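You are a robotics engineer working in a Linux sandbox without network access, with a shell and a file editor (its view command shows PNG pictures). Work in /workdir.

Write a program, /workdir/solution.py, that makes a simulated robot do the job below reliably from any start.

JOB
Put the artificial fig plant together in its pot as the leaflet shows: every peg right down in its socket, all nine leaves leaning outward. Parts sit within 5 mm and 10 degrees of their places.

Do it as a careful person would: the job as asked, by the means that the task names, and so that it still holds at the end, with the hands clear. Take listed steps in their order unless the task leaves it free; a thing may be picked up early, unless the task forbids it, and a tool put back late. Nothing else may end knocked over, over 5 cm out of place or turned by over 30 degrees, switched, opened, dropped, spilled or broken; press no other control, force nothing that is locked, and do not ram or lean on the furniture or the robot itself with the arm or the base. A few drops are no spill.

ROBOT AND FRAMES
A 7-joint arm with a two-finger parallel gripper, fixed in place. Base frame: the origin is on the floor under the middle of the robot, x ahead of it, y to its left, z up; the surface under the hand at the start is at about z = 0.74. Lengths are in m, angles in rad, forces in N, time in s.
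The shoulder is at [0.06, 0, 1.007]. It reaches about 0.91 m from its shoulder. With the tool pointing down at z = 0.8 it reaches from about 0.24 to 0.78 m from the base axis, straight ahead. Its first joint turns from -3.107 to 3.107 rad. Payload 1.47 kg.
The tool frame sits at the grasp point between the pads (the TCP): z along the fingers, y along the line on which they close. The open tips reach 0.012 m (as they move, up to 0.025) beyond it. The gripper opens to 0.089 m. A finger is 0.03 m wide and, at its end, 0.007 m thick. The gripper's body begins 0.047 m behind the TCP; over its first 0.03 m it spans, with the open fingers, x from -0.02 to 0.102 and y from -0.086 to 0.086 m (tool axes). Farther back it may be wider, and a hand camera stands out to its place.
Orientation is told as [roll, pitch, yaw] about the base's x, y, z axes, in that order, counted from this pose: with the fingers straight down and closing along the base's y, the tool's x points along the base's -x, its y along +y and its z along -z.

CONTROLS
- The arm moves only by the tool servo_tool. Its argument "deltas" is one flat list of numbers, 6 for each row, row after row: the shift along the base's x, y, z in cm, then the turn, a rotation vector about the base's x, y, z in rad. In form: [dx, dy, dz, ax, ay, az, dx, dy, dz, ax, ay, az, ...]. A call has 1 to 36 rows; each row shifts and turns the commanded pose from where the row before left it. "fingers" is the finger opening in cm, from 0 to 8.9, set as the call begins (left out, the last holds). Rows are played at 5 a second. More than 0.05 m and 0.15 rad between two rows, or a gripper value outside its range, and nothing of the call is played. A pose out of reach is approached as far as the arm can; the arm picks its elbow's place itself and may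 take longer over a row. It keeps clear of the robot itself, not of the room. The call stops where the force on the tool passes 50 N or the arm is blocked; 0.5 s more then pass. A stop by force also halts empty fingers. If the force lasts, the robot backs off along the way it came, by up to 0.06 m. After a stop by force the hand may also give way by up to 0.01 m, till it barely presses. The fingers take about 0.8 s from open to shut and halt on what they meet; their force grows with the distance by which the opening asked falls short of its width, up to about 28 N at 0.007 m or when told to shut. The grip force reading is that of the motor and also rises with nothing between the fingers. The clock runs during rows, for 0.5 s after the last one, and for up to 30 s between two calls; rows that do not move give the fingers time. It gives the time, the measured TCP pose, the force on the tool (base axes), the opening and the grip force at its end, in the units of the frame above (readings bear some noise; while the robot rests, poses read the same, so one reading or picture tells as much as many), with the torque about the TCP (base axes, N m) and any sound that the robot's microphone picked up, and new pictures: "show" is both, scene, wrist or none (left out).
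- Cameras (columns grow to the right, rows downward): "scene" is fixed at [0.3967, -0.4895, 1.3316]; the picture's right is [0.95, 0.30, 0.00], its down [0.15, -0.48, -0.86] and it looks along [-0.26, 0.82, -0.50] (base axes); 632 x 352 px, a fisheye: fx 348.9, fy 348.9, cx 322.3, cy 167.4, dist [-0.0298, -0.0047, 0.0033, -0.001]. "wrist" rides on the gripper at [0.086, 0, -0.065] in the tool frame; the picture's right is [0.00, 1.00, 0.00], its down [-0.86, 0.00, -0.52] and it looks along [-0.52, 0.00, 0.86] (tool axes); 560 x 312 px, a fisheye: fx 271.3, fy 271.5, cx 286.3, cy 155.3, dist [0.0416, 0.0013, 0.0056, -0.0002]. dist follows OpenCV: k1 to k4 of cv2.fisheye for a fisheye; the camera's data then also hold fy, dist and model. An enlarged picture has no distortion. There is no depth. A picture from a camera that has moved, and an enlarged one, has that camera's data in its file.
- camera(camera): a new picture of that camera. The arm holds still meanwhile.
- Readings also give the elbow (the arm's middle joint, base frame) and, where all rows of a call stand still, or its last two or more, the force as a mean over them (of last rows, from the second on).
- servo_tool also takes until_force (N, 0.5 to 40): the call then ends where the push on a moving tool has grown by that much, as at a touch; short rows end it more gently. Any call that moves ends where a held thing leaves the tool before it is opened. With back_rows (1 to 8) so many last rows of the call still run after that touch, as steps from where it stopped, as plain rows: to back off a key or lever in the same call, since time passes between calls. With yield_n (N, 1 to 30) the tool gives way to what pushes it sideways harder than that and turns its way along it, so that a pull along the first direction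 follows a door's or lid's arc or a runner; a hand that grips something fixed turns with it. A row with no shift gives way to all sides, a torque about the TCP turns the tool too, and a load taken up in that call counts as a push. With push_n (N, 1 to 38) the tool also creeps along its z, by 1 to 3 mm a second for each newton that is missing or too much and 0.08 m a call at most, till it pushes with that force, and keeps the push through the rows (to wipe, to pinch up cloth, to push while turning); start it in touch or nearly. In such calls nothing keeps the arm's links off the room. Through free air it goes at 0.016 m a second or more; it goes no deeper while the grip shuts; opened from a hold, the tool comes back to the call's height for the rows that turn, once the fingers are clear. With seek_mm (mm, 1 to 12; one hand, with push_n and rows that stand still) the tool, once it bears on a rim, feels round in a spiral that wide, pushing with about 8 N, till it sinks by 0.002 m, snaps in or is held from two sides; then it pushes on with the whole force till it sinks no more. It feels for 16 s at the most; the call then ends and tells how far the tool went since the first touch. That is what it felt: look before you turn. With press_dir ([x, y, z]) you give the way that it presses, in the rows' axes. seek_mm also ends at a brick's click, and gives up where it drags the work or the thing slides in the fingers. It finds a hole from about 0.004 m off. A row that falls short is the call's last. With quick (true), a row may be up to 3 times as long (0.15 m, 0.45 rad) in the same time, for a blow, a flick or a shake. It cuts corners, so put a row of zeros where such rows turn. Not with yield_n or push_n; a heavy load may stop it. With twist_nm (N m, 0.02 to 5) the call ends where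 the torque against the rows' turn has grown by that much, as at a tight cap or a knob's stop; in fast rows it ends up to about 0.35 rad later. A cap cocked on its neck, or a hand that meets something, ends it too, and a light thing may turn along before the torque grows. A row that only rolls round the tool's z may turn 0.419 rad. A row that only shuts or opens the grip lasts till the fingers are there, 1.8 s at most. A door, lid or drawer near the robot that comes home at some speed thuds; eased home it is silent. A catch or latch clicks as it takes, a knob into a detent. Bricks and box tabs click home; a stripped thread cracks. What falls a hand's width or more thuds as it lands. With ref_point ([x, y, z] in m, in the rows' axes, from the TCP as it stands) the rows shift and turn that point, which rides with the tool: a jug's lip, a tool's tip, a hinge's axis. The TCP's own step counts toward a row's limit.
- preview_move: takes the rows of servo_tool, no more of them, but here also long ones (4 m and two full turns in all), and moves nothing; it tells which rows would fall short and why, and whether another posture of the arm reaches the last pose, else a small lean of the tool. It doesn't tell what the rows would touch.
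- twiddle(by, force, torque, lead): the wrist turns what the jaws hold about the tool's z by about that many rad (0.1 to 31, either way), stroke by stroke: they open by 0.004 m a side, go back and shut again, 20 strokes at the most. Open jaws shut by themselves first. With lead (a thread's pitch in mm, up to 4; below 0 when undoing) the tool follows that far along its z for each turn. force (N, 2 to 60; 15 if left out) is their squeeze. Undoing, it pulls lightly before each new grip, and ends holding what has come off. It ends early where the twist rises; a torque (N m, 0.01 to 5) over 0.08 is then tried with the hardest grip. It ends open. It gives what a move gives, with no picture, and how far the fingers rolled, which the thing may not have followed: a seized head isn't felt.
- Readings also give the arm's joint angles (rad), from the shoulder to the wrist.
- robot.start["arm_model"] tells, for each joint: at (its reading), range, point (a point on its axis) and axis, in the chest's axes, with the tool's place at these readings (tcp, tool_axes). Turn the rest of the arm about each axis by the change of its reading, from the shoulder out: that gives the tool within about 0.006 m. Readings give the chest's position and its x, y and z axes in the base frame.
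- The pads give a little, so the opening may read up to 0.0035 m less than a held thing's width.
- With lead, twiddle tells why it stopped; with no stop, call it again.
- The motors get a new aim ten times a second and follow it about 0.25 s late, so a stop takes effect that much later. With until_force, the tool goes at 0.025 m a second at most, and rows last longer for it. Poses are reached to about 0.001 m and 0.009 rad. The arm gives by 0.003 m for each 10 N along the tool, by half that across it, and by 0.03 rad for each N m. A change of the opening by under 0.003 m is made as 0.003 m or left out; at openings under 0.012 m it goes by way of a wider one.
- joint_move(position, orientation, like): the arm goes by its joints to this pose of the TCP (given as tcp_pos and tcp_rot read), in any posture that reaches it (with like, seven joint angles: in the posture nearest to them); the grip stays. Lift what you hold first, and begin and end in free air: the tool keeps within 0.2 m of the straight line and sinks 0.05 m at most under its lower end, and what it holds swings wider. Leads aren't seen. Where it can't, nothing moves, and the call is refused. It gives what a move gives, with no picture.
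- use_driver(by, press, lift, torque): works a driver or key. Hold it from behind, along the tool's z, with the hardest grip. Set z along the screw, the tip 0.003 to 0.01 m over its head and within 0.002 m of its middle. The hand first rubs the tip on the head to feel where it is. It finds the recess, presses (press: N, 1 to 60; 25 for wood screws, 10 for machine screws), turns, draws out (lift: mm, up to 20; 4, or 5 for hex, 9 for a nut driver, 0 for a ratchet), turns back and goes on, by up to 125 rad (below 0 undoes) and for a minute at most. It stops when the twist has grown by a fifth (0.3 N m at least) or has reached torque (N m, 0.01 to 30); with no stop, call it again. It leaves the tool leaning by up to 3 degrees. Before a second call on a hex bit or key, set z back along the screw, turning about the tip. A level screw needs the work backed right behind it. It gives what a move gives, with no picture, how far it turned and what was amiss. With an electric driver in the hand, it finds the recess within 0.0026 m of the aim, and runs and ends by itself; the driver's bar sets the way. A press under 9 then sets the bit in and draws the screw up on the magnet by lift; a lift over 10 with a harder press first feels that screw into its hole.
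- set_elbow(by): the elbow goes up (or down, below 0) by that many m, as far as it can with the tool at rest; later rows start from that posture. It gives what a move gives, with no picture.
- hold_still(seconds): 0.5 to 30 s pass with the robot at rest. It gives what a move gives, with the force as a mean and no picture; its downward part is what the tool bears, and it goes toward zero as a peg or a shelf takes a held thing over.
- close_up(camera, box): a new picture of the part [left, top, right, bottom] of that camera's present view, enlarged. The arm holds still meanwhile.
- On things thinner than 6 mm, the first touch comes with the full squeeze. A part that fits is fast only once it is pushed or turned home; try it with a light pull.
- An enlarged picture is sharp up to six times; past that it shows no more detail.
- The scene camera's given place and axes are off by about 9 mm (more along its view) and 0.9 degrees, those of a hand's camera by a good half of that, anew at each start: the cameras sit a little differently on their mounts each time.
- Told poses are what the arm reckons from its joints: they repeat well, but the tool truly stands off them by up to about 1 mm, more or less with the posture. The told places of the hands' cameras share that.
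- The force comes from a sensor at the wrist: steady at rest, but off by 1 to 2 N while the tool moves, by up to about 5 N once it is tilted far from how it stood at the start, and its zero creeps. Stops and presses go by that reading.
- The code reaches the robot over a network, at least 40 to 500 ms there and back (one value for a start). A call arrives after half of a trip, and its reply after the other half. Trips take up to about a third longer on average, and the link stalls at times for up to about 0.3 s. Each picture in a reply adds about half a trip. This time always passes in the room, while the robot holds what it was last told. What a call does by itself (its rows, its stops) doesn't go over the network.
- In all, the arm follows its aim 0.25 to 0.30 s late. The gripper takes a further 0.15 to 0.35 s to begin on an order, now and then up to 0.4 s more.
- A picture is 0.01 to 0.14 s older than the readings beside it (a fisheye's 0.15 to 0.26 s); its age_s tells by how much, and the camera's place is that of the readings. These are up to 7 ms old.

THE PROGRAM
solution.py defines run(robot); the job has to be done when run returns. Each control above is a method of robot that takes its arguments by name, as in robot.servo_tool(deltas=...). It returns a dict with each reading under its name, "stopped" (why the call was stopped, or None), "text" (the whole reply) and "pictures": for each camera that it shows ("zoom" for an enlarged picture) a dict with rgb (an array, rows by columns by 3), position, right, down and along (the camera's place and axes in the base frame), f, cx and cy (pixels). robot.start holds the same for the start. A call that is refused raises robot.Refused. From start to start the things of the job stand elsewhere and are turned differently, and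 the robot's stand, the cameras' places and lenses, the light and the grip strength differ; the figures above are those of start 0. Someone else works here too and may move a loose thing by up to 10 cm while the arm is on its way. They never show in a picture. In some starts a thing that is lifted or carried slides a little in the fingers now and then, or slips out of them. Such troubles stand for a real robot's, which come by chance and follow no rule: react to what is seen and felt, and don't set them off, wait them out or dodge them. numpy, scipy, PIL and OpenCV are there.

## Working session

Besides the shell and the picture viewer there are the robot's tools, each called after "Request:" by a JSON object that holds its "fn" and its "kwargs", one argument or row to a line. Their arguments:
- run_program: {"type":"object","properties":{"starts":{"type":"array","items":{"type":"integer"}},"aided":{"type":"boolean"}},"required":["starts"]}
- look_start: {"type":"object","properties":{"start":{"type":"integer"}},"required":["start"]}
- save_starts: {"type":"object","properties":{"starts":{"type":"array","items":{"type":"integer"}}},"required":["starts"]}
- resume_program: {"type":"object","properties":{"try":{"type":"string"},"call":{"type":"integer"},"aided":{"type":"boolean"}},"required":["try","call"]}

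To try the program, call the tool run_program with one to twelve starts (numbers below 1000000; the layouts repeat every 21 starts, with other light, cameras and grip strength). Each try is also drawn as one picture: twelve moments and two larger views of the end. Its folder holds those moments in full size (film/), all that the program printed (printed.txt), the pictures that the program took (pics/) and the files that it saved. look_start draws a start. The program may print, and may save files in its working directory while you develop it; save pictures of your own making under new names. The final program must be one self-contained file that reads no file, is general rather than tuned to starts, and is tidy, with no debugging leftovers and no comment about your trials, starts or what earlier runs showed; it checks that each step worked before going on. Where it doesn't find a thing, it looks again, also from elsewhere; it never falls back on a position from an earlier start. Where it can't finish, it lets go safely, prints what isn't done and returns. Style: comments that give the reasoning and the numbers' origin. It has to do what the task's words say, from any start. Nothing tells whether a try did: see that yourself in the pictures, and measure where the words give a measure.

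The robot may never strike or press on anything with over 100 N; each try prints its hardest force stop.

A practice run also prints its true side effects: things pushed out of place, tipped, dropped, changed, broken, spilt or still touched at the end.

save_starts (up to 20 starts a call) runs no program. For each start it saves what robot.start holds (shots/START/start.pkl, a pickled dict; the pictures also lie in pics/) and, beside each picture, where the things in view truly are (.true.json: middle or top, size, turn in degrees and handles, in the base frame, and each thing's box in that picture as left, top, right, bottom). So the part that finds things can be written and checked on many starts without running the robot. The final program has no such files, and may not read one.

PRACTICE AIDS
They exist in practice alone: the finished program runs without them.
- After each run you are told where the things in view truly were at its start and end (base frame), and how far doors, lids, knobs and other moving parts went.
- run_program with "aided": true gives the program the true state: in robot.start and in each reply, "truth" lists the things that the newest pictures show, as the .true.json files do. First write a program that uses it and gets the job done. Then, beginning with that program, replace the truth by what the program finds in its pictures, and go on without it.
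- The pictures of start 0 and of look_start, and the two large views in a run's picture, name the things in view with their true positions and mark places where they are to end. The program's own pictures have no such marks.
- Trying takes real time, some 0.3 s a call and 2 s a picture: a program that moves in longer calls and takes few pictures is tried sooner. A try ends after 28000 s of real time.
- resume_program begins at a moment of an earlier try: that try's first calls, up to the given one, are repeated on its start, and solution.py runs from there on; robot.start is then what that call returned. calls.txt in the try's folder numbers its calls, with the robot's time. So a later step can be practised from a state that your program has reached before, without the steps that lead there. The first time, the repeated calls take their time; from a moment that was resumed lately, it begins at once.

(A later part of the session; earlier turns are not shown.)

```bash
cd /workdir && ls . src dev tmp && wc -l src/*.py && cat src/a_geom.py
```

```text
.:
dev
pics
runs
shots
solution.py
src
start0
tmp

dev:
aid.py
base.py
build.py
data.py
eng.py
lib.py
models.py
mont.py
parts.py
viz.py
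vm.py

src:
a_geom.py
b_sight.py
c_arm.py
d_room.py
e_find.py

tmp:
a.png
b.png
c.png
c1.py
c2.py
d.png
e1.py
e2.py
e3.py
f1.py
f2.py
f3.py
f4.py
f5.py
f6.py
found21.pkl
found22.pkl
found23.pkl
found24.pkl
found25.pkl
found26.pkl
found27.pkl
found28.pkl
found29.pkl
found30.pkl
found31.pkl
found33.pkl
found34.pkl
found35.pkl
found36.pkl
found37.pkl
found38.pkl
found40.pkl
g1.py
g2.py
g3.py
g4.py
m0.png
m1.png
o1
o2
p1.pkl
p2.pkl
p3.pkl
p4.pkl
p5.pkl
rg.sh
s1.py
s2.py
st.py
t1.py
t2.py
t3.py
tab.py
  388 src/a_geom.py
  201 src/b_sight.py
  180 src/c_arm.py
  105 src/d_room.py
  211 src/e_find.py
 1085 total
import functools

import cv2
import numpy as np
from scipy import ndimage
from scipy.spatial import cKDTree
from scipy.spatial.transform import Rotation

MM = 1e-3
DEG = np.pi / 180
UP = np.array([0.0, 0.0, 1.0])
DOWN = np.diag([-1.0, 1.0, -1.0])  # the tool's axes at roll = pitch = yaw = 0


# ---------------------------------------------------------------- rigid motions (4 x 4 matrices, metres)

def pose(R=np.eye(3), p=(0, 0, 0)):
    T = np.eye(4)
    T[:3, :3], T[:3, 3] = R, p
    return T


def rot(vector):
    return cv2.Rodrigues(np.asarray(vector, float))[0]


def rotvec(R):
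    return Rotation.from_matrix(R).as_rotvec()


def shift(x=0.0, y=0.0, z=0.0):
    return pose(p=(x, y, z))


def turn(x=0.0, y=0.0, z=0.0):
    return pose(rot((x, y, z)))


def twist(six):
    return pose(rot(six[3:]), six[:3])


def inv(T):
    return pose(T[:3, :3].T, -T[:3, :3].T @ T[:3, 3])


def apply(T, X):
    return X @ T[:3, :3].T + T[:3, 3]


def norm(v):
    return np.linalg.norm(v, axis=-1)


def unit(v):
    return v / (norm(v)[..., None] + 1e-18)


def wrap(angle):
    return (angle + np.pi) % (2 * np.pi) - np.pi


def bearing(v):
    return np.arctan2(v[1], v[0])


def apart(A, B):
    """Distance and angle between two poses."""
    return norm(A[:3, 3] - B[:3, 3]), norm(rotvec(A[:3, :3] @ B[:3, :3].T))


def lean(T):
    """Angle between a pose's z and the vertical."""
    return np.arccos(np.clip(T[2, 2], -1, 1))


# ---------------------------------------------------------------- meshes (built in millimetres)
# A piece is a grid of points: rings one after another (closed), or an open sheet.

def circle(r, n=24):
    a = np.arange(n) * 2 * np.pi / n
    return r * np.c_[np.cos(a), np.sin(a)]


def polygon(corners, n=24):
    c = np.array(corners, float)
    f = np.arange(n // len(c))[:, None] / (n // len(c))
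    return np.concatenate([a + (b - a) * f for a, b in zip(c, np.roll(c, -1, 0))])


def oblong(a, b, n=24):
    return np.roll(polygon([(a / 2, b / 2), (-a / 2, b / 2), (-a / 2, -b / 2), (a / 2, -b / 2)], n), n // 8, 0)


def loft(rings, T=np.eye(4)):
    return apply(T, np.array([np.c_[xy, np.full(len(xy), z)] for xy, z in rings])), True


def lathe(profile, n=24):
    return loft([(circle(max(r, 0.01), n), z) for r, z in profile])


def prism(xy, z0, z1, T=np.eye(4)):
    middle = xy.mean(0) + (xy - xy.mean(0)) * 0.001
    return loft([(middle, z0), (xy, z0), (xy, z1), (middle, z1)], T)


def block(x0, x1, y0, y1, z0, z1):
    return prism(np.array([(x0, y0), (x1, y0), (x1, y1), (x0, y1)], float), z0, z1)


def tube(path, n=12):
    """A round bar along points (x, z, radius) of the xz plane."""
    path = np.array(path, float)
    c = circle(1, n)
    rings = [np.c_[x + r * c[:, 0] * tz, r * c[:, 1], z - r * c[:, 0] * tx]
             for (x, z, r), (tx, tz) in zip(path, unit(np.gradient(path[:, :2], axis=0)))]
    ends = [g.mean(0) + (g - g.mean(0)) * 0.01 for g in (rings[0], rings[-1])]
    return np.array(ends[:1] + rings + ends[1:]), True


class Shape:
    """A mesh that can tell its outline as seen from any point, and give points spread over its surface."""

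    def __init__(self, pieces):
        tris, edges, normals, tri_piece, edge_piece = [], [], [], [], []
        for k, (G, closed) in enumerate(pieces):
            G = (np.concatenate([G, G[:, :1]], 1) if closed else G) * MM
            a, b, c, d = G[:-1, :-1], G[:-1, 1:], G[1:, 1:], G[1:, :-1]
            tris += [np.stack([a, b, c], 2).reshape(-1, 3, 3), np.stack([a, c, d], 2).reshape(-1, 3, 3)]
            tri_piece += [k] * (2 * len(tris[-1]))
            n = unit(np.cross(c - a, d - b))
            rows = np.concatenate([n[:1] * 0, n, n[:1] * 0])
            cols = np.concatenate([n[:, -1:], n] if closed else [n[:, :1] * 0, n, n[:, :1] * 0], 1)
            m = cols.shape[1] - 1
            for A, B, n1, n2 in ((G[:, :-1], G[:, 1:], rows[:-1], rows[1:]),
                                 (G[:-1, :m], G[1:, :m], cols[:, :-1], cols[:, 1:])):
                edges.append(np.stack([A, B], 2).reshape(-1, 2, 3))
                normals.append(np.stack([n1, n2], 2).reshape(-1, 2, 3))
                edge_piece += [k] * len(edges[-1])
        self.tris, self.edges, self.normals = map(np.concatenate, (tris, edges, normals))
        self.tri_piece, self.edge_piece = np.array(tri_piece), np.array(edge_piece)
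        sheet = np.array([not closed for _, closed in pieces])
        self.two_sided = sheet[self.tri_piece]
        self.tri_normal = np.cross(self.tris[:, 1] - self.tris[:, 0], self.tris[:, 2] - self.tris[:, 0])
        border = (norm(self.normals) == 0).any(1)
        self.rim = border & sheet[self.edge_piece]
        self.crease = ((self.normals[:, 0] * self.normals[:, 1]).sum(1) < 0.6) & ~border & ~sheet[self.edge_piece]
        self.usable = np.ones(len(self.edges), bool)
        self.corners = np.unique(self.tris.reshape(-1, 3).round(5), axis=0)
        self.middle = (self.corners.min(0) + self.corners.max(0)) / 2
        self.radius = norm(self.corners - self.middle).max()
        self.clouds = {}

    def facing(self, eye):
        return self.tris[(((eye - self.tris[:, 0]) * self.tri_normal).sum(1) > 1e-10) | self.two_sided]

    def outline(self, eye, count):
        """Evenly spaced points on silhouettes and creases: places, directions, silhouette or not, piece."""
        side = np.einsum('ijk,ik->ij', self.normals, eye - self.edges.mean(1))
        silhouette = (side[:, 0] * side[:, 1] < 0) | self.rim
        i = np.flatnonzero((silhouette | self.crease & (side > 0).any(1)) & self.usable)
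        step = self.edges[i, 1] - self.edges[i, 0]
        ends = np.cumsum(norm(step))
        t = (np.arange(count) + 0.5) * ends[-1] / count
        j = np.searchsorted(ends, t)
        along = unit(step[j])
        return self.edges[i[j], 1] - along * (ends[j] - t)[:, None], along, silhouette[i[j]], self.edge_piece[i[j]]

    def cloud(self, gap, without=()):
        """Surface points about `gap` apart, leaving out the pieces named."""
        if (gap, without) not in self.clouds:
            tris = self.tris[~np.isin(self.tri_piece, without)]
            cuts = np.ceil(norm(tris - np.roll(tris, 1, 1)).max(1) / gap).astype(int) + 1
            points = []
            for n in np.unique(cuts):
                share = np.array([(i, j, n - i - j) for i in range(n + 1) for j in range(n + 1 - i)]) / n
                points.append((share @ tris[cuts == n]).reshape(-1, 3))
            self.clouds[gap, without] = thinned(np.concatenate(points), gap)
        return self.clouds[gap, without]


def thinned(X, gap):
    cell = np.round(X / gap).astype(np.int64)
    return X[np.unique((cell[:, 0] * 8192 + cell[:, 1]) * 8192 + cell[:, 2], return_index=True)[1]]


# ---------------------------------------------------------------- the kit
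# Sizes in mm, measured by fitting these meshes to enlarged pictures from several sides. A part's origin is the
# shoulder over its peg and z is the peg's axis; x points to a corner of a three-sided key, or to a leaf's blade.

SIZES = ('large', 'medium', 'small')
LENGTHS = ('long', 'medium', 'short')
POT_RIM, POT_FLOOR, POT_BOSS = 87.5, 71.4, 88.5
TRUNK_HEIGHT = (64.5, 56.0, 47.45)
TRUNK_RADIUS = (10.38, 9.65, 8.94)
CUP_RADIUS = (35.0, 30.0, 25.0)  # how far the three leaf cups stand from the trunk's axis
CUP_BEARING = (60, 0, 60)        # the keys make the tiers alternate
CUP_BELOW_TOP = 16.0
TRUNK_PEG, LEAF_PEG, BUD_PEG = 19.4, 14.9, 17.0
COLLAR_RADIUS, COLLAR_HEIGHT = 6.15, 13.95
PLATE, RAIL = 5.0, 26.0          # heights of a stem holder's floor and of its two rails


def cups(k):
    """Where the three leaves sit on trunk k, in its axes (metres)."""
    return [turn(z=(CUP_BEARING[k] + 120 * j) * DEG) @ shift(CUP_RADIUS[k] * MM, 0, (TRUNK_HEIGHT[k] - CUP_BELOW_TOP) * MM)
            for j in range(3)]


def top(k):
    """The three ways in which the next piece sits on trunk k, or on the pot's boss for k = -1."""
    return [turn(z=120 * j * DEG) @ shift(z=(TRUNK_HEIGHT[k] if k >= 0 else POT_BOSS) * MM) for j in range(3)]


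def trunk_shape(k):
    """Pieces: body, peg, then cup and branch three times."""
    H, r = TRUNK_HEIGHT[k], TRUNK_RADIUS[k]
    hole = (polygon(circle(8.68, 3)), polygon(circle(7.38, 3)), circle(4.1))[k]
    flat, corner = ((4.76, 7.04), (4.18, 6.13), (3.56, 5.25))[k]
    half = (2 * flat - corner) / np.sqrt(3)
    key = np.concatenate([np.array([[corner, -half], [corner, half]]) @ rot(UP * 120 * j * DEG)[:2, :2].T
                          for j in range(3)])
    pieces = [loft([(circle(0.01), 0), (circle(r - 0.9), 0), (circle(r - 0.3), 0.6), (circle(r), H - 0.6),
                    (circle(r - 0.6), H), (hole, H), (hole, H - 20), (hole * 0.001, H - 20)]),
              loft([(key * 0.001, -TRUNK_PEG), (key * 0.84, -TRUNK_PEG), (key, 1.2 - TRUNK_PEG), (key, 0)])]
    z, slot = H - CUP_BELOW_TOP, oblong(8.2, 5.2)
    cup = loft([(circle(0.01), z - 21.1), (circle(6.2), z - 21.1), (circle(7.42), z - 15.6), (circle(7.42), z - 0.6),
                (circle(6.82), z), (slot, z), (slot, z - 15), (slot * 0.001, z - 15)], shift(CUP_RADIUS[k]))
    branch = tube([(6, (12.3, 5.4, 5.2)[k], 3.77), (CUP_RADIUS[k] - 2, (28, 19.5, 10.9)[k], 3.77)])
    for j in range(3):
        T = turn(z=(CUP_BEARING[k] + 120 * j) * DEG)
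        pieces += [(apply(T, cup[0]), True), (apply(T, branch[0]), True)]
    return Shape(pieces)


def blade_grid(k):
    """Right edge, midrib and left edge of a blade at 17 stations. The midrib's slope falls evenly along it."""
    first, last, length, width = ((43.3, 12.9, 118, 76.3), (55.2, 25.1, 93.9, 60.8), (65.3, 35.45, 69.9, 45.3))[k]
    s = np.array([0, 3, 8, 14, 21, 28, 35, 43, 51, 59, 67, 75, 82, 89, 94, 98, 100]) / 100
    half = np.array([41, 287, 492, 581, 649, 640, 636, 722, 838, 924, 981, 979, 882, 755, 536, 310, 57]) * width / 2000
    curl = np.array([3, 61, 122, 129, 104, 98, 132, 175, 153, 132, 191, 236, 177, 106, 78, 49, 10]) * width / 2000
    slope = (first + (last - first) * s) * DEG
    t = np.c_[np.cos(slope), np.sin(slope)]
    rib = (9.78, 25.88) + np.r_[[[0, 0]], np.cumsum((t[1:] + t[:-1]) / 2 * np.diff(s)[:, None], 0)] * length
    edge = rib + np.c_[-t[:, 1], t[:, 0]] * curl[:, None]
    return np.stack([np.c_[xz[:, 0], side * half, xz[:, 1]] for side, xz in ((-1, edge), (0, rib), (1, edge))], 1)


def leaf_shape(k):
    """Pieces: collar, peg, stalk, blade."""
    blade, peg = blade_grid(k), oblong(8, 5, 8)
    end = blade[2, 1]
    return Shape([lathe([(0, 0), (COLLAR_RADIUS, 0), (COLLAR_RADIUS, COLLAR_HEIGHT), (2.92, 18.06), (0, 18.06)]),
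                  loft([(peg * 0.001, -LEAF_PEG), (oblong(6, 3.76, 8), -LEAF_PEG), (peg, 1.32 - LEAF_PEG), (peg, 0)]),
                  tube([(0.26, 17.6, 2.54), (1.09, 20.63, 2.45), (3.05, 22.2, 2.35), (9.81, 25.91, 1.91),
                        (end[0] + 0.5, end[2] - 1.3, 1.45)]),
                  (blade, False)])


def bud_shape():
    """Pieces: collar with bud, peg."""
    return Shape([lathe([(0, 0), (6.5, 0), (6.5, 12.4), (5, 15.4), (5.63, 18), (6.96, 22), (7.35, 26), (7.11, 31),
                         (5.93, 37), (4.05, 44), (1.98, 50), (0.3, 54.6)]),
                  lathe([(0, -BUD_PEG), (3.2, -BUD_PEG), (3.9, 1 - BUD_PEG), (3.9, 0)])])


def pot_shape():
    """Pieces: pot, boss. The origin is on the table."""
    hole = polygon(circle(9.79, 3))
    return Shape([lathe([(0, 0), (42.7, 0), (52.07, POT_RIM - 1), (51.07, POT_RIM), (48.46, POT_RIM),
                         (48, POT_RIM - 1), (47, POT_FLOOR), (1, POT_FLOOR)], 48),
                  loft([(circle(11.93), POT_FLOOR), (circle(11.93), POT_BOSS - 1.1), (circle(10.83), POT_BOSS),
                        (hole, POT_BOSS), (hole, POT_BOSS - 17), (hole * 0.001, POT_BOSS - 17)])])


def gravel_shape():
    """Pieces: collar, disc. The origin is on its underside."""
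    return Shape([lathe([(17.05, 6), (17.05, 15.64), (12.67, 15.64), (12.67, 0)], 32),
                  lathe([(12.67, 0), (45.3, 0), (45.3, 6), (17.05, 6)], 48)])


def holder_shape():
    """x points from the near rail to the far one."""
    return Shape([block(-90, 90, -120, 120, 0, PLATE), block(-90, -56, -120, 120, PLATE, RAIL),
                  block(33, 67, -120, 120, PLATE, RAIL)])


def leaflet_shape():
    """Pieces: a sheet that faces -x and leans back by 30 degrees, and the room taken by its prop."""
    shape = Shape([(np.array([[(x, -210, 2), (x, 210, 2)], [(57, -210, 265), (57, 210, 265)]], float), False)
                   for x in (-95, 96)])
    shape.usable = shape.edge_piece == 0
    return shape


# ---------------------------------------------------------------- the hand (mm, tool axes; measured in the same way)

def finger_shape():
    """Pad, plate and rib of the finger on the +y side; the origin is the middle of its tip's inner edge."""
    def slab(half, z0, z1, r, y0, y1):
        arc = circle(r, 12)[:4]
        side = np.r_[arc[::-1] * (1, -1) + (half - r, z0 + r), arc + (half - r, z1 - r)]
        return prism(np.r_[side, side[::-1] * (-1, 1)], -y1, -y0, turn(x=np.pi / 2))

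    shape = Shape([slab(14.7, -38.7, -1.35, 2.8, 0, 2.05), slab(15.95, -40, 0, 3.95, 2.05, 7),
                   block(-7.9, 7.9, 7, 13, -40, -10.3)])
    shape.usable = (shape.edge_piece == 0) | (shape.edges[:, :, 2].max(1) > -30 * MM)  # the rest runs into the links
    return shape


def tip_reach(opening):
    """How far the tips stand beyond the TCP: the fingers swing on links 55 mm long."""
    return (np.sqrt(55 ** 2 - (opening / 2 / MM - 8.94) ** 2) - 29.67) * MM


@functools.lru_cache(maxsize=64)
def hand_boxes(opening):
    """The hand's +y half as boxes: middles, half sizes, the rounding of the edges along y, and a margin."""
    h, t = opening / 2 / MM, tip_reach(opening) / MM
    boxes = np.array([(-14.7, 14.7, h, h + 4, t - 39, t - 1.3, 2.8, 0),                              # pad
                      (-16, 16, h + 2, h + 7, t - 45, t, 4, 0), (-8, 8, h + 7, h + 13, t - 45, t - 10, 0, 0),
                      (-15, 15, h + 2, h + 17, -70, t - 39, 0, 3), (-9, 9, h, h + 33, -80, t - 50, 0, 3),  # links
                      (-7, 7, h, min(h + 53, 87), -85, t - 58, 0, 3),
                      (-20, 25, -51, 51, -80, -46, 0, 5), (-30, 33, -51, 51, -120, -80, 0, 6),       # body
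                      (-45, 45, -53, 53, -260, -120, 0, 8), (-58, 0, -18, 18, -117, -79, 0, 6),
                      (74, 110, -13, 13, -97, -61, 12, 6),                                           # camera
                      (30, 65, -6, 6, -130, -96, 0, 6), (60, 95, -6, 6, -112, -78, 0, 6)]) * MM
    low, high = boxes[:, 0:6:2], boxes[:, 1:6:2]
    return (low + high) / 2, (high - low) / 2 - boxes[:, 6:7] * (1, 0, 1), boxes[:, 6], boxes[:, 7]


def hand_gap(X, opening, most=0.03, skip=0):
    """How far the nearest of some points (tool axes) is from the hand and its margins, up to `most`."""
    X = np.c_[X[:, 0], np.abs(X[:, 1]), X[:, 2]]
    X = X[(X[:, 1] < 0.095 + most) & (np.abs(X[:, 0] - 0.026) < 0.09 + most) & (X[:, 2] < 0.026 + most)]
    for middle, half, rounding, margin in list(zip(*hand_boxes(opening)))[skip:]:
        d = np.abs(X - middle) - half
        x, y, z = d[(d < most + rounding + margin).all(1)].T
        if len(x):
            d = np.hypot(np.maximum(x, 0), np.maximum(z, 0)) + np.minimum(np.maximum(x, z), 0) - rounding
            d = np.hypot(np.maximum(d, 0), np.maximum(y, 0)) + np.minimum(np.maximum(d, y), 0)
            most = min(most, d.min() - margin)
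    return most


def hand_bottom(T, opening):
    """The height of the lowest point of the hand and its margins, for one pose of the tool or many."""
    middle, half, rounding, margin = hand_boxes(opening)
    x, y, z = (T[..., 2, k, None] for k in range(3))
    low = middle[:, 0] * x + middle[:, 2] * z - half[:, 0] * abs(x) - half[:, 2] * abs(z) \
        - (middle[:, 1] + half[:, 1]) * abs(y) - rounding * np.hypot(x, z) - margin
    return T[..., 2, 3] + low.min(-1)


FINGER = finger_shape()


class Thing:
    """Something in the room: its kind, its size (0 to 2, where there are three), its mesh and its pose."""
    BUILD = dict(pot=pot_shape, gravel=gravel_shape, trunk=trunk_shape, leaf=leaf_shape, bud=bud_shape,
                 holder=holder_shape, leaflet=leaflet_shape)
    shapes = {}

    def __init__(self, kind, size=None, T=None):
        if (kind, size) not in self.shapes:
            self.shapes[kind, size] = self.BUILD[kind](*(() if size is None else (size,)))
        self.kind, self.size, self.T = kind, size, T

    @property
    def shape(self):
        return self.shapes[self.kind, self.size]

    @property
    def name(self):
        if self.size is None:
            return 'gravel bed' if self.kind == 'gravel' else self.kind
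        return '%s %s' % ((SIZES if self.kind == 'leaf' else LENGTHS)[self.size], self.kind)

    @property
    def middle(self):
        return apply(self.T, self.shape.middle)

    def at(self, T):
        return Thing(self.kind, self.size, T)

    def cloud(self, gap, without=()):
        return apply(self.T, self.shape.cloud(gap, without))
```

```bash
cd /workdir && cat src/b_sight.py
```

```text
# ---------------------------------------------------------------- pictures and outline fitting

# Where the wrist camera is said to sit on the tool. It is truly some millimetres off; see Hand.calibrate.
MOUNT = pose(rot((0, -31.13 * DEG, 0)) @ rot((0, 0, np.pi / 2)), (0.086, 0, -0.065))


def sample(image, u):
    return cv2.remap(image, u[..., 0].astype(np.float32), u[..., 1].astype(np.float32), cv2.INTER_LINEAR,
                     borderMode=cv2.BORDER_REPLICATE)


class View:
    """A wrist picture with its lens, the camera's pose and the opening of the fingers that show in it."""

    def __init__(self, picture, opening, error):
        u, _, v = np.linalg.svd(np.array([picture['right'], picture['down'], picture['along']]).T)
        self.told = pose(u @ v, picture['position'])
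        self.tool = self.told @ inv(MOUNT)
        self.T = self.told @ error
        self.opening, self.cover = opening, None
        self.f = np.array([picture['f'], picture.get('fy', picture['f'])])
        self.centre = np.array([picture['cx'], picture['cy']])
        self.dist = picture.get('dist')
        self.rgb = np.asarray(picture['rgb'])[..., :3]
        self.size = np.array(self.rgb.shape[1::-1])
        # The square root gives edges in the shade about as much weight as those in the light.
        self.soft = cv2.GaussianBlur(np.sqrt(self.rgb.astype(np.float32) / 255), (0, 0), 0.8)

    def pixels(self, X):
        """Camera axes to pixels."""
        if self.dist is None:
            return X[..., :2] / np.maximum(X[..., 2:], 1e-4) * self.f + self.centre
        r = np.hypot(X[..., 0], X[..., 1]) + 1e-12
        t = np.arctan2(r, X[..., 2])
        k, t2 = self.dist, t * t
        bent = t * (1 + t2 * (k[0] + t2 * (k[1] + t2 * (k[2] + t2 * k[3]))))
        return X[..., :2] * (bent / r)[..., None] * self.f + self.centre

    def project(self, X):
        return self.pixels(apply(inv(self.T), X))

    def shows(self, u, margin=3):
        return ((u > margin) & (u < self.size - 1 - margin)).all(-1)

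    def fingers(self):
        """The poses of the two fingers in the tool's axes."""
        return [turn(z=a) @ shift(0, self.opening / 2, tip_reach(self.opening)) for a in (0, np.pi)]

    def handed(self):
        """Which pixels the fingers and their links may cover."""
        if self.cover is None:
            self.cover = np.zeros(self.rgb.shape[:2], np.uint8)
            signs = np.array([(x, y, z) for x in (-1, 1) for y in (-1, 1) for z in (-1, 1)])
            for middle, half, rounding, _ in list(zip(*hand_boxes(self.opening)))[:7]:
                for side in (-1, 1):
                    corners = (middle + signs * (half + rounding * np.array([1, 0, 1]) + 1.5 * MM)) * (1, side, 1)
                    cv2.fillConvexPoly(self.cover, cv2.convexHull(self.project(apply(self.tool, corners)).astype(np.int32)), 1)
        return self.cover > 0

    def covered(self, things):
        """Which pixels of a fisheye picture these things take up."""
        mask = np.zeros(self.rgb.shape[:2], np.uint8)
        for thing in things:
            u = self.project(thing.cloud(2.5 * MM))
            u = u[self.shows(u, 0)].round().astype(int)
            mask[u[:, 1], u[:, 0]] = 1
        return cv2.dilate(mask, np.ones((5, 5))) > 0

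    def screen(self, things):
        """Triangles (camera axes) of the fingers and of these things: what may stand in front of an edge."""
        placed = [(FINGER, self.tool @ F) for F in self.fingers()] + [(t.shape, t.T) for t in things]
        return np.concatenate([apply(inv(self.T) @ T, shape.facing(apply(inv(T), self.T[:3, 3])))
                               for shape, T in placed])


def hidden(X, tris):
    """Which points lie behind a triangle (all in camera axes)."""
    tris = tris[(tris[:, :, 2] > 0.003).all(1)]
    flat, spots = tris[..., :2] / tris[..., 2:], X[:, :2] / np.maximum(X[:, 2:], 1e-4)
    tris = tris[((flat.max(1) >= spots.min(0)) & (flat.min(1) <= spots.max(0))).all(1)]
    a, b, c = tris[:, 0], tris[:, 1], tris[:, 2]
    normal = np.cross(b - a, c - a)
    depth = (normal * a).sum(1)
    rays = X.astype(np.float32)

    def along(v):
        return rays @ (v * np.sign(depth)[:, None]).astype(np.float32).T

    within = (along(np.cross(a, b)) > 0) & (along(np.cross(b, c)) > 0) & (along(np.cross(c, a)) > 0)
    nearly = (1 - 0.3 * MM / norm(X))[:, None].astype(np.float32)  # an edge does not hide itself
    return (within & (along(normal) * nearly > np.abs(depth).astype(np.float32))).any(1)


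class Trace:
    """A mesh's visible outline in one view, with the picture's edges that lie across it within `reach`."""
    PEAKS = 5

    def __init__(self, view, shape, C, screen, reach, count):
        eye = inv(C)[:3, 3]
        points, along, silhouette, piece = shape.outline(eye, count)
        X = apply(C, points)
        keep = view.shows(view.pixels(X)) & (X[:, 2] > 0.01)
        if keep.any():
            keep[keep] = ~hidden(X[keep], np.concatenate([apply(C, shape.facing(eye)), screen]))
        self.view, self.points, self.silhouette, self.piece = view, points[keep], silhouette[keep], piece[keep]
        if not keep.any():
            return
        X = X[keep]
        self.u = view.pixels(X)
        tangent = unit(view.pixels(X + along[keep] @ C[:3, :3].T * 1e-4) - self.u)
        self.normal = np.c_[-tangent[:, 1], tangent[:, 0]]
        self.pixel = norm(X) / view.f[0]  # metres per pixel
        span = int(np.clip(reach / np.median(self.pixel), 3, 90)) + 2
        s = np.arange(-span, span + 1.0)
        line = self.u[:, None] + self.normal[:, None] * s[:, None]
        profile = sum(sample(view.soft, line + tangent[:, None] * aside) for aside in (-1.5, 0, 1.5)) / 3
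        slope = norm(profile[:, 2:] - profile[:, :-2])
        peak = np.where((slope[:, 1:-1] >= slope[:, :-2]) & (slope[:, 1:-1] > slope[:, 2:]), slope[:, 1:-1], 0)
        j = np.argsort(-peak, axis=1)[:, :self.PEAKS]
        a, b, c = (np.take_along_axis(slope, j + k, 1) for k in range(3))
        between = np.clip(0.5 * (a - c) / np.minimum(a - 2 * b + c, -1e-9), -1, 1)
        self.offset = (s[j + 2] + between) * self.pixel[:, None]
        # Grain gives slopes of about 0.01; a clear edge 0.04 and more.
        height = np.take_along_axis(peak, j, 1)
        self.weight = np.clip((height - 0.012) / 0.03, 0, 1) * (0.6 + 0.4 * np.minimum(height / 0.15, 1))

    def hits(self):
        """For each point, whether an edge lies on it (to a pixel and the mesh's own 0.15 mm)."""
        return ((np.abs(self.offset) < self.pixel[:, None] + 0.15 * MM) & (self.weight > 0.1)).any(1)


def align(links, sigma, reach, starts=60, count=700):
    """Finds the parameters that lay meshes on the edges in pictures.

    links: (view, shape, place, screen), where place(x) gives the mesh's pose in the camera's axes.
    sigma: how far each parameter may be from zero. reach: how far an outline may be from its edge at first.
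    Each round shares every outline point out among the edges near it and solves for x, with a narrowing
    sense of "near". The first round sets out from many guesses, as wood grain and veins make false edges.
    Returns x and the traces at x.
    """
    random = np.random.default_rng(0)
    sigma = np.asarray(sigma, float)
    x = np.zeros(len(sigma))
    reaches = [reach] + [r for r in (reach / 2, 2.5 * MM, 1 * MM) if r < 0.7 * reach and r <= max(reach / 2, MM)]
    for reach in reaches + [0]:
        traces = [(Trace(view, shape, place(x), screen, reach, count), place) for view, shape, place, screen in links]
        traces = [(t, place) for t, place in traces if len(t.points)]
        if not traces or not reach:
            break
        J = np.concatenate([np.stack([
            ((t.view.pixels(apply(place(x + step), t.points)) - t.u) * t.normal).sum(1) * t.pixel * 1e3
            for step in np.diag(sigma) * 1e-3], 1) for t, place in traces])
        offset, weight, pixel = (np.concatenate([getattr(t, name) for t, _ in traces])
                                 for name in ('offset', 'weight', 'pixel'))
        floor = 0.5 * pixel + 0.05 * MM
        z = random.normal(size=(starts, len(x)))
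        z *= np.minimum(1, 0.6 * reach / (np.sqrt(((z @ J.T) ** 2).mean(1)) + 1e-9))[:, None]
        z[0] = 0
        pairs = (J[:, :, None] * J[:, None]).reshape(len(J), -1)
        for near in np.geomspace(reach / (4 if starts > 1 else 2.5), reach / 12, 7):
            spread = np.maximum(near, floor)
            miss = (offset - (z @ J.T)[..., None]) / spread[:, None]
            share = weight * np.exp(-0.5 * np.minimum(miss * miss, 60))
            # Neighbouring points err together, so about one in ten counts as a measurement.
            trust = 0.1 / (share.sum(2) + 0.2) / (0.5 * spread + 0.5 * floor) ** 2
            A = ((trust * share.sum(2)) @ pairs).reshape(len(z), len(x), len(x)) + np.eye(len(x))
            z = np.linalg.solve(A, ((trust * (share * offset).sum(2)) @ J - x / sigma)[..., None])[..., 0]
        score = share.max(2).sum(1) - 0.003 * len(J) * ((z + x / sigma) ** 2).sum(1)
        x = x + z[score.argmax()] * sigma
        starts = max(1, starts // 8)
    return x, [t for t, _ in traces]


def agreement(traces, pieces=None):
    """The share of the visible silhouette that lies on an edge; too little in sight counts as none."""
    hits = [t.hits()[t.silhouette & (True if pieces is None else np.isin(t.piece, pieces))] for t in traces]
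    return sum(h.sum() for h in hits) / max(sum(map(len, hits)), 25)


def fit(thing, views, others, sigma, reach, pivot=None, **how):
    """Moves a thing's pose onto its outline in the views, and returns the agreement.

    sigma: shifts (mm) and turns (degrees) that are likely, along and about the axes of `pivot` (a pose in
    the thing's axes; its middle if left out).
    """
    pivot = pose(p=thing.shape.middle) if pivot is None else pivot
    before, after = thing.T @ pivot, inv(pivot)
    others = [t for t in others if t is not thing and t.T is not None]
    links = [(view, thing.shape, lambda x, C=inv(view.T) @ before: C @ twist(x) @ after,
              view.screen([t for t in others if may_hide(t, thing, view)])) for view in views]
    x, thing.traces = align(links, np.multiply(sigma, [MM] * 3 + [DEG] * 3), reach, **how)
    thing.T = before @ twist(x) @ after
    return agreement(thing.traces)


def may_hide(front, back, view):
    a, b = front.middle - view.T[:3, 3], back.middle - view.T[:3, 3]
    nearest = b * np.clip(a @ b / (b @ b), 0, 1)
    return norm(a - nearest) < front.shape.radius + back.shape.radius
```

```bash
cd /workdir && cat src/c_arm.py src/d_room.py
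```

```text
# ---------------------------------------------------------------- the arm

class Setback(Exception):
    """A step did not go as planned; the caller looks again and tries anew."""


class Joints:
    """The arm's kinematics, from robot.start['arm_model']."""
    SPARE = 0.08  # rad kept from each joint's end

    def __init__(self, start):
        model = start['arm_model']
        chest = pose(np.array(start['chest axes']).T, start['chest position'])
        self.zero = np.array(model['at'])
        self.low, self.high = np.array(model['range']).T + [[self.SPARE], [-self.SPARE]]
        self.points = apply(chest, np.array(model['point']))
        self.axes = unit(np.array(model['axis']) @ chest[:3, :3].T)
        self.tool = pose(told_pose(start)[:3, :3], apply(chest, np.array(model['tcp'])))

    def forward(self, q):
        """The tool's pose, and a point on each joint's axis with its direction."""
        R, t, points, axes = np.eye(3), np.zeros(3), [], []
        for point, axis, angle in zip(self.points, self.axes, q - self.zero):
            points.append(R @ point + t)
            axes.append(R @ axis)
            R = R @ rot(axis * angle)
            t = points[-1] - R @ point
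        return pose(R, t) @ self.tool, np.array(points), np.array(axes)

    def solve(self, T, q=None):
        """Joint angles for a tool pose, near q or else with the elbow up; None where there are none."""
        if norm(T[:3, 3] - 0.25 * T[:3, 2] - self.points[1]) > 0.74:  # the wrist is beyond the stretched arm
            return None
        if q is None:
            q = np.array([bearing(T[:3, 3] - 0.25 * T[:3, 2] - self.points[1]), 0.2, 0, 1.7, 0, 1.3, 0])
            R = self.forward(q)[0][:3, :3]
            axis = np.cross(R[:, 2], T[:3, 2])
            R = rot(unit(axis) * np.arctan2(norm(axis), R[:, 2] @ T[:3, 2])) @ R
            q[6] = np.arctan2(T[:3, 0] @ R[:, 1], T[:3, 0] @ R[:, 0])
            found = self.solve(T, q)
            if found is None and abs(q[6]) > 2.4:  # near the last joint's end: try its other end
                found = self.solve(T, np.r_[q[:6], -q[6]])
            return found
        q = np.clip(q, self.low, self.high)
        for count in range(40):
            now, points, axes = self.forward(q)
            miss = np.r_[T[:3, 3] - now[:3, 3], 0.3 * cv2.Rodrigues(T[:3, :3] @ now[:3, :3].T)[0][:, 0]]
            if norm(miss) < 0.5 * MM and count > 5:
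                return q
            J = np.r_[np.cross(axes, now[:3, 3] - points).T, 0.3 * axes.T]
            wish = np.array([0, 0, -0.4 * q[2] * (count < 5), 0, 0, 0, 0])
            for _ in range(2):  # a joint at its end is left out and the others make up for it
                step = wish + J.T @ np.linalg.solve(J @ J.T + 1e-4 * np.eye(6), miss - J @ wish)
                stuck = (q >= self.high) & (step > 0) | (q <= self.low) & (step < 0)
                if not stuck.any():
                    break
                J[:, stuck] = 0
            q = np.clip(q + step * min(1, 0.5 / (np.abs(step).max() + 1e-9)), self.low, self.high)
        return None

    def links(self, q):
        """Centres of balls, 0.06 m in radius, that cover the arm from the elbow to the wrist."""
        tool, points, axes = self.forward(q)
        bend = points[4] - axes[4] * ((points[4] - points[3]) @ axes[4])
        chain = [points[3], bend, points[4], apply(tool, UP * -0.25)]
        return np.concatenate([np.linspace(a, b, n) for a, b, n in zip(chain, chain[1:], (2, 7, 3))])


def told_pose(reply):
    return pose(Rotation.from_euler('xyz', reply['tcp_rot']).as_matrix() @ DOWN, reply['tcp_pos'])


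def between(A, B, f):
    return pose(rot(rotvec(B[:3, :3] @ A[:3, :3].T) * f) @ A[:3, :3], A[:3, 3] + (B[:3, 3] - A[:3, 3]) * f)


class Hand:
    """Moves the tool and takes pictures. T is the tool's pose: the joint readings are coarse (0.7 mm), so it
    comes from the camera's place in the last picture and the shifts commanded since."""

    def __init__(self, robot):
        self.robot = robot
        self.joints = Joints(robot.start)
        self.error = np.eye(4)
        self.lens = View(robot.start['pictures']['wrist'], robot.start['width'], self.error)
        self.reply, self.T = robot.start, self.lens.tool

    @property
    def opening(self):
        return self.reply['width']

    @property
    def q(self):
        return np.array(self.reply['joint angles'])

    @property
    def force(self):
        return np.array(self.reply['wrist_force'])

    def note(self, reply, aim):
        """Takes in a reply, and tells whether the tool got to its aim."""
        self.reply = reply
        distance, angle = apart(told_pose(reply), aim)
        arrived = not reply['stopped'] and distance < 4 * MM and angle < 0.03
        self.T = aim if arrived else told_pose(reply)
        return arrived

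    def follow(self, path, step=0.045, swing=0.14, rest=0, opening=None, **how):
        """Goes through the poses of a path in straight rows, then stands for `rest` rows."""
        poses = [self.T]
        for B in path:
            A = poses[-1]
            distance, angle = apart(A, B)
            n = int(np.ceil(max(distance / step, angle / swing, 1e-3)))
            poses += [between(A, B, (k + 1) / n) for k in range(n)]
        poses += poses[-1:] * rest
        if opening is not None:
            how['fingers'] = float(opening * 100)
        for first in range(0, len(poses) - 1, 36):
            part = poses[first:first + 37]
            rows = [np.r_[(B[:3, 3] - A[:3, 3]) * 100, rotvec(B[:3, :3] @ A[:3, :3].T)] for A, B in zip(part, part[1:])]
            if not self.note(self.robot.servo_tool(deltas=np.ravel(rows).tolist(), **how), part[-1]):
                return False
        return True

    def grip(self, opening, rest=1):
        self.follow([], rest=rest, opening=opening)
        return self.opening

    def repose(self, T, q):
        """Goes to a pose by the joints, to get into the posture q."""
        angles = Rotation.from_matrix(T[:3, :3] @ DOWN).as_euler('xyz')
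        try:
            return self.note(self.robot.joint_move(position=T[:3, 3].tolist(), orientation=angles.tolist(),
                                                   like=q.tolist()), T)
        except self.robot.Refused:
            return False

    def look(self, at=None, margin=0.0):
        """A wrist picture; enlarged round the points `at` (base frame) and `margin` metres more, if given."""
        if at is None:
            reply = self.robot.camera(camera='wrist')
        else:
            X = apply(inv(self.T @ MOUNT @ self.error), np.atleast_2d(at))
            u = np.clip(self.lens.pixels(X), 0, self.lens.size)
            # Past six times (94 px of the fisheye picture) an enlargement shows no more detail.
            side = np.clip(np.ptp(u, axis=0).max() + 2 * margin / norm(X).min() * self.lens.f[0], 94, self.lens.size[1])
            corner = np.clip((u.min(0) + u.max(0) - side) / 2, 0, self.lens.size - side)
            reply = self.robot.close_up(camera='wrist', box=np.r_[corner, corner + side].astype(int).tolist())
        view = View(next(iter(reply['pictures'].values())), self.opening, self.error)
        self.T = view.tool
        return view

    def calibrate(self, views, sights=(), reach=14 * MM):
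        """Finds how the camera truly sits, from the fingers' outlines in the views and from upright things seen
        from several sides. sights: (thing, its views)."""
        links = [(view, FINGER, lambda x, F=F: inv(MOUNT @ self.error @ twist(x[:6])) @ F, np.zeros((0, 3, 3)))
                 for view in views for F in view.fingers()]
        for k, (thing, its_views) in enumerate(sights, 1):
            links += [(view, thing.shape, lambda x, told=view.told, T=thing.T, k=k:
                       inv(told @ self.error @ twist(x[:6])) @ T @ twist(x[6 * k:6 * k + 6]), view.screen([]))
                      for view in its_views]
        # The mount is off by about 6 mm and half a degree; the fingers alone leave 2 mm of that.
        sigma = [2 if sights else 6] * 3 + [0.5] * 3 + [3, 3, 3, 0.1, 0.1, 1] * len(sights)
        x, traces = align(links, np.multiply(sigma, ([MM] * 3 + [DEG] * 3) * (len(sights) + 1)), reach,
                          starts=16 if sights else 300, count=400)
        self.error = self.error @ twist(x[:6])
        for k, (thing, _) in enumerate(sights, 1):
            thing.T = thing.T @ twist(x[6 * k:6 * k + 6])
        return agreement(traces)


def viewpoint(target, distance, heading, slant, above=0.0):
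    """The tool's pose that puts the camera at a distance from a target, facing along `heading` and `slant` from
    straight down, with the target `above` rad from the picture's middle towards the fingers."""
    R = (turn(z=heading) @ turn(y=above + 31.13 * DEG - slant))[:3, :3] @ DOWN
    ray = np.array([np.cos(heading) * np.sin(slant), np.sin(heading) * np.sin(slant), -np.cos(slant)])
    return pose(R, target - ray * distance - R @ MOUNT[:3, 3])


# ---------------------------------------------------------------- keeping clear

class Room:
    """Points on the things that the hand must keep off: 7 mm apart, and 1 mm apart close round `focus`."""

    def __init__(self, things, table, focus=None):
        self.table = table
        self.far = np.concatenate([t.cloud(7 * MM) for t in things] + [np.zeros((1, 3))])
        self.tree = cKDTree(self.far)
        self.near = self.far[:0]
        if focus is not None:
            close = [t.cloud(MM) for t in things if norm(t.cloud(7 * MM) - focus).min() < 0.04]
            self.near = np.concatenate([self.near] + [X[norm(X - focus) < 0.04] for X in close])
            distance = norm(self.far - focus)
            self.far = self.far[(distance > 0.038) & (distance < 0.45)]

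    def gap(self, T, opening, most):
        """The hand's clearance, up to `most`. Between the sparse points a corner may reach 3 mm deeper."""
        most = min(most, hand_bottom(T, opening) - self.table)
        most = hand_gap(apply(inv(T), self.far), opening, most + 3 * MM) - 3 * MM
        return hand_gap(apply(inv(T), self.near), opening, most)

    def distance(self, X):
        """How far some points stay from the things, up to 0.1 m."""
        return min(self.tree.query(X, distance_upper_bound=0.1)[0].min(), 0.1)


class Router:
    """Finds ways through free air for the hand, with its opening and its load (points in the tool's axes)."""

    def __init__(self, joints, room, opening, load=None):
        self.joints, self.room, self.opening, self.load = joints, room, opening, load

    def clear(self, T, q, margin):
        if self.load is not None:
            X = apply(T, self.load)
            if X[:, 2].min() < self.room.table + margin or self.room.distance(X) < margin + 4 * MM:
                return False
        links = self.joints.links(q)
        return (self.room.gap(T, self.opening, margin + MM) >= margin and self.room.distance(links) > 0.075
                and links[:, 2].min() > self.room.table + 0.08)

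    def straight(self, A, q, B, margin):
        """The joint angles at the end of a straight move, or None if it is not free."""
        if self.joints.solve(B, q) is None:
            return None
        distance, angle = apart(A, B)
        for f in np.linspace(0, 1, int(max(distance / 0.02, angle / 0.1)) + 2)[1:]:
            T = between(A, B, f)
            q = self.joints.solve(T, q)
            if q is None or not self.clear(T, q, margin):
                return None
        return q

    def rise(self, T, q, height):
        """A way up to a height: straight if possible, else slanting, at first towards the robot, as the arm
        reaches less far up there."""
        up = height - T[2, 3]
        if up <= 0:
            return T, q
        back = bearing(T[:3, 3]) + np.pi
        for aside, way in [(0, 0), (0.06, 0), (0.12, 0), (0.2, 0)] + [(0.12, a) for a in (1, -1, 2, -2, 3)]:
            B = shift(aside * np.cos(back + way), aside * np.sin(back + way), up) @ T
            end = self.straight(T, q, B, -MM)
            if end is not None:
                return B, end
        return None

    def across(self, qa, qb, margin):
        """Tool poses while the joints turn evenly, which keeps them all within their ranges."""
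        steps = int(np.abs(qb - qa).max() / 0.04) + 2
        path = []
        for q in np.linspace(qa, qb, steps)[1:]:
            path.append(self.joints.forward(q)[0])
            if not self.clear(path[-1], q, margin):
                return None
        return path

    def route(self, A, qa, B):
        """A path from A to B: straight if they are close, else up, across and down, as low as is safe."""
        qb = self.joints.solve(B)
        if qb is None:
            return None
        distance, angle = apart(A, B)
        if distance < 0.2 and np.abs(qb - qa)[6] < 1.2 and self.straight(A, qa, B, 8 * MM) is not None:
            return [B]
        for height in self.room.table + np.array([0, 0.15, 0.22, 0.29, 0.35, 0.41, 0.47]):
            up = self.rise(A, qa, height)
            down = up and self.rise(B, qb, height)
            path = down and self.across(up[1], down[1], 25 * MM)
            if path:
                return [up[0]] * 2 + pruned([up[0]] + path[:-1] + [down[0]]) + [down[0], B]  # it pauses at the corners
        return None


def pruned(path):
    """As few of a dense path's poses as leave each step within one row of the servo; the first is left out."""
    kept = [path[0]]
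    for T, following in zip(path[1:], path[2:]):
        distance, angle = apart(kept[-1], following)
        if distance > 0.045 or angle > 0.14:
            kept.append(T)
    return kept[1:] + [path[-1]]
```

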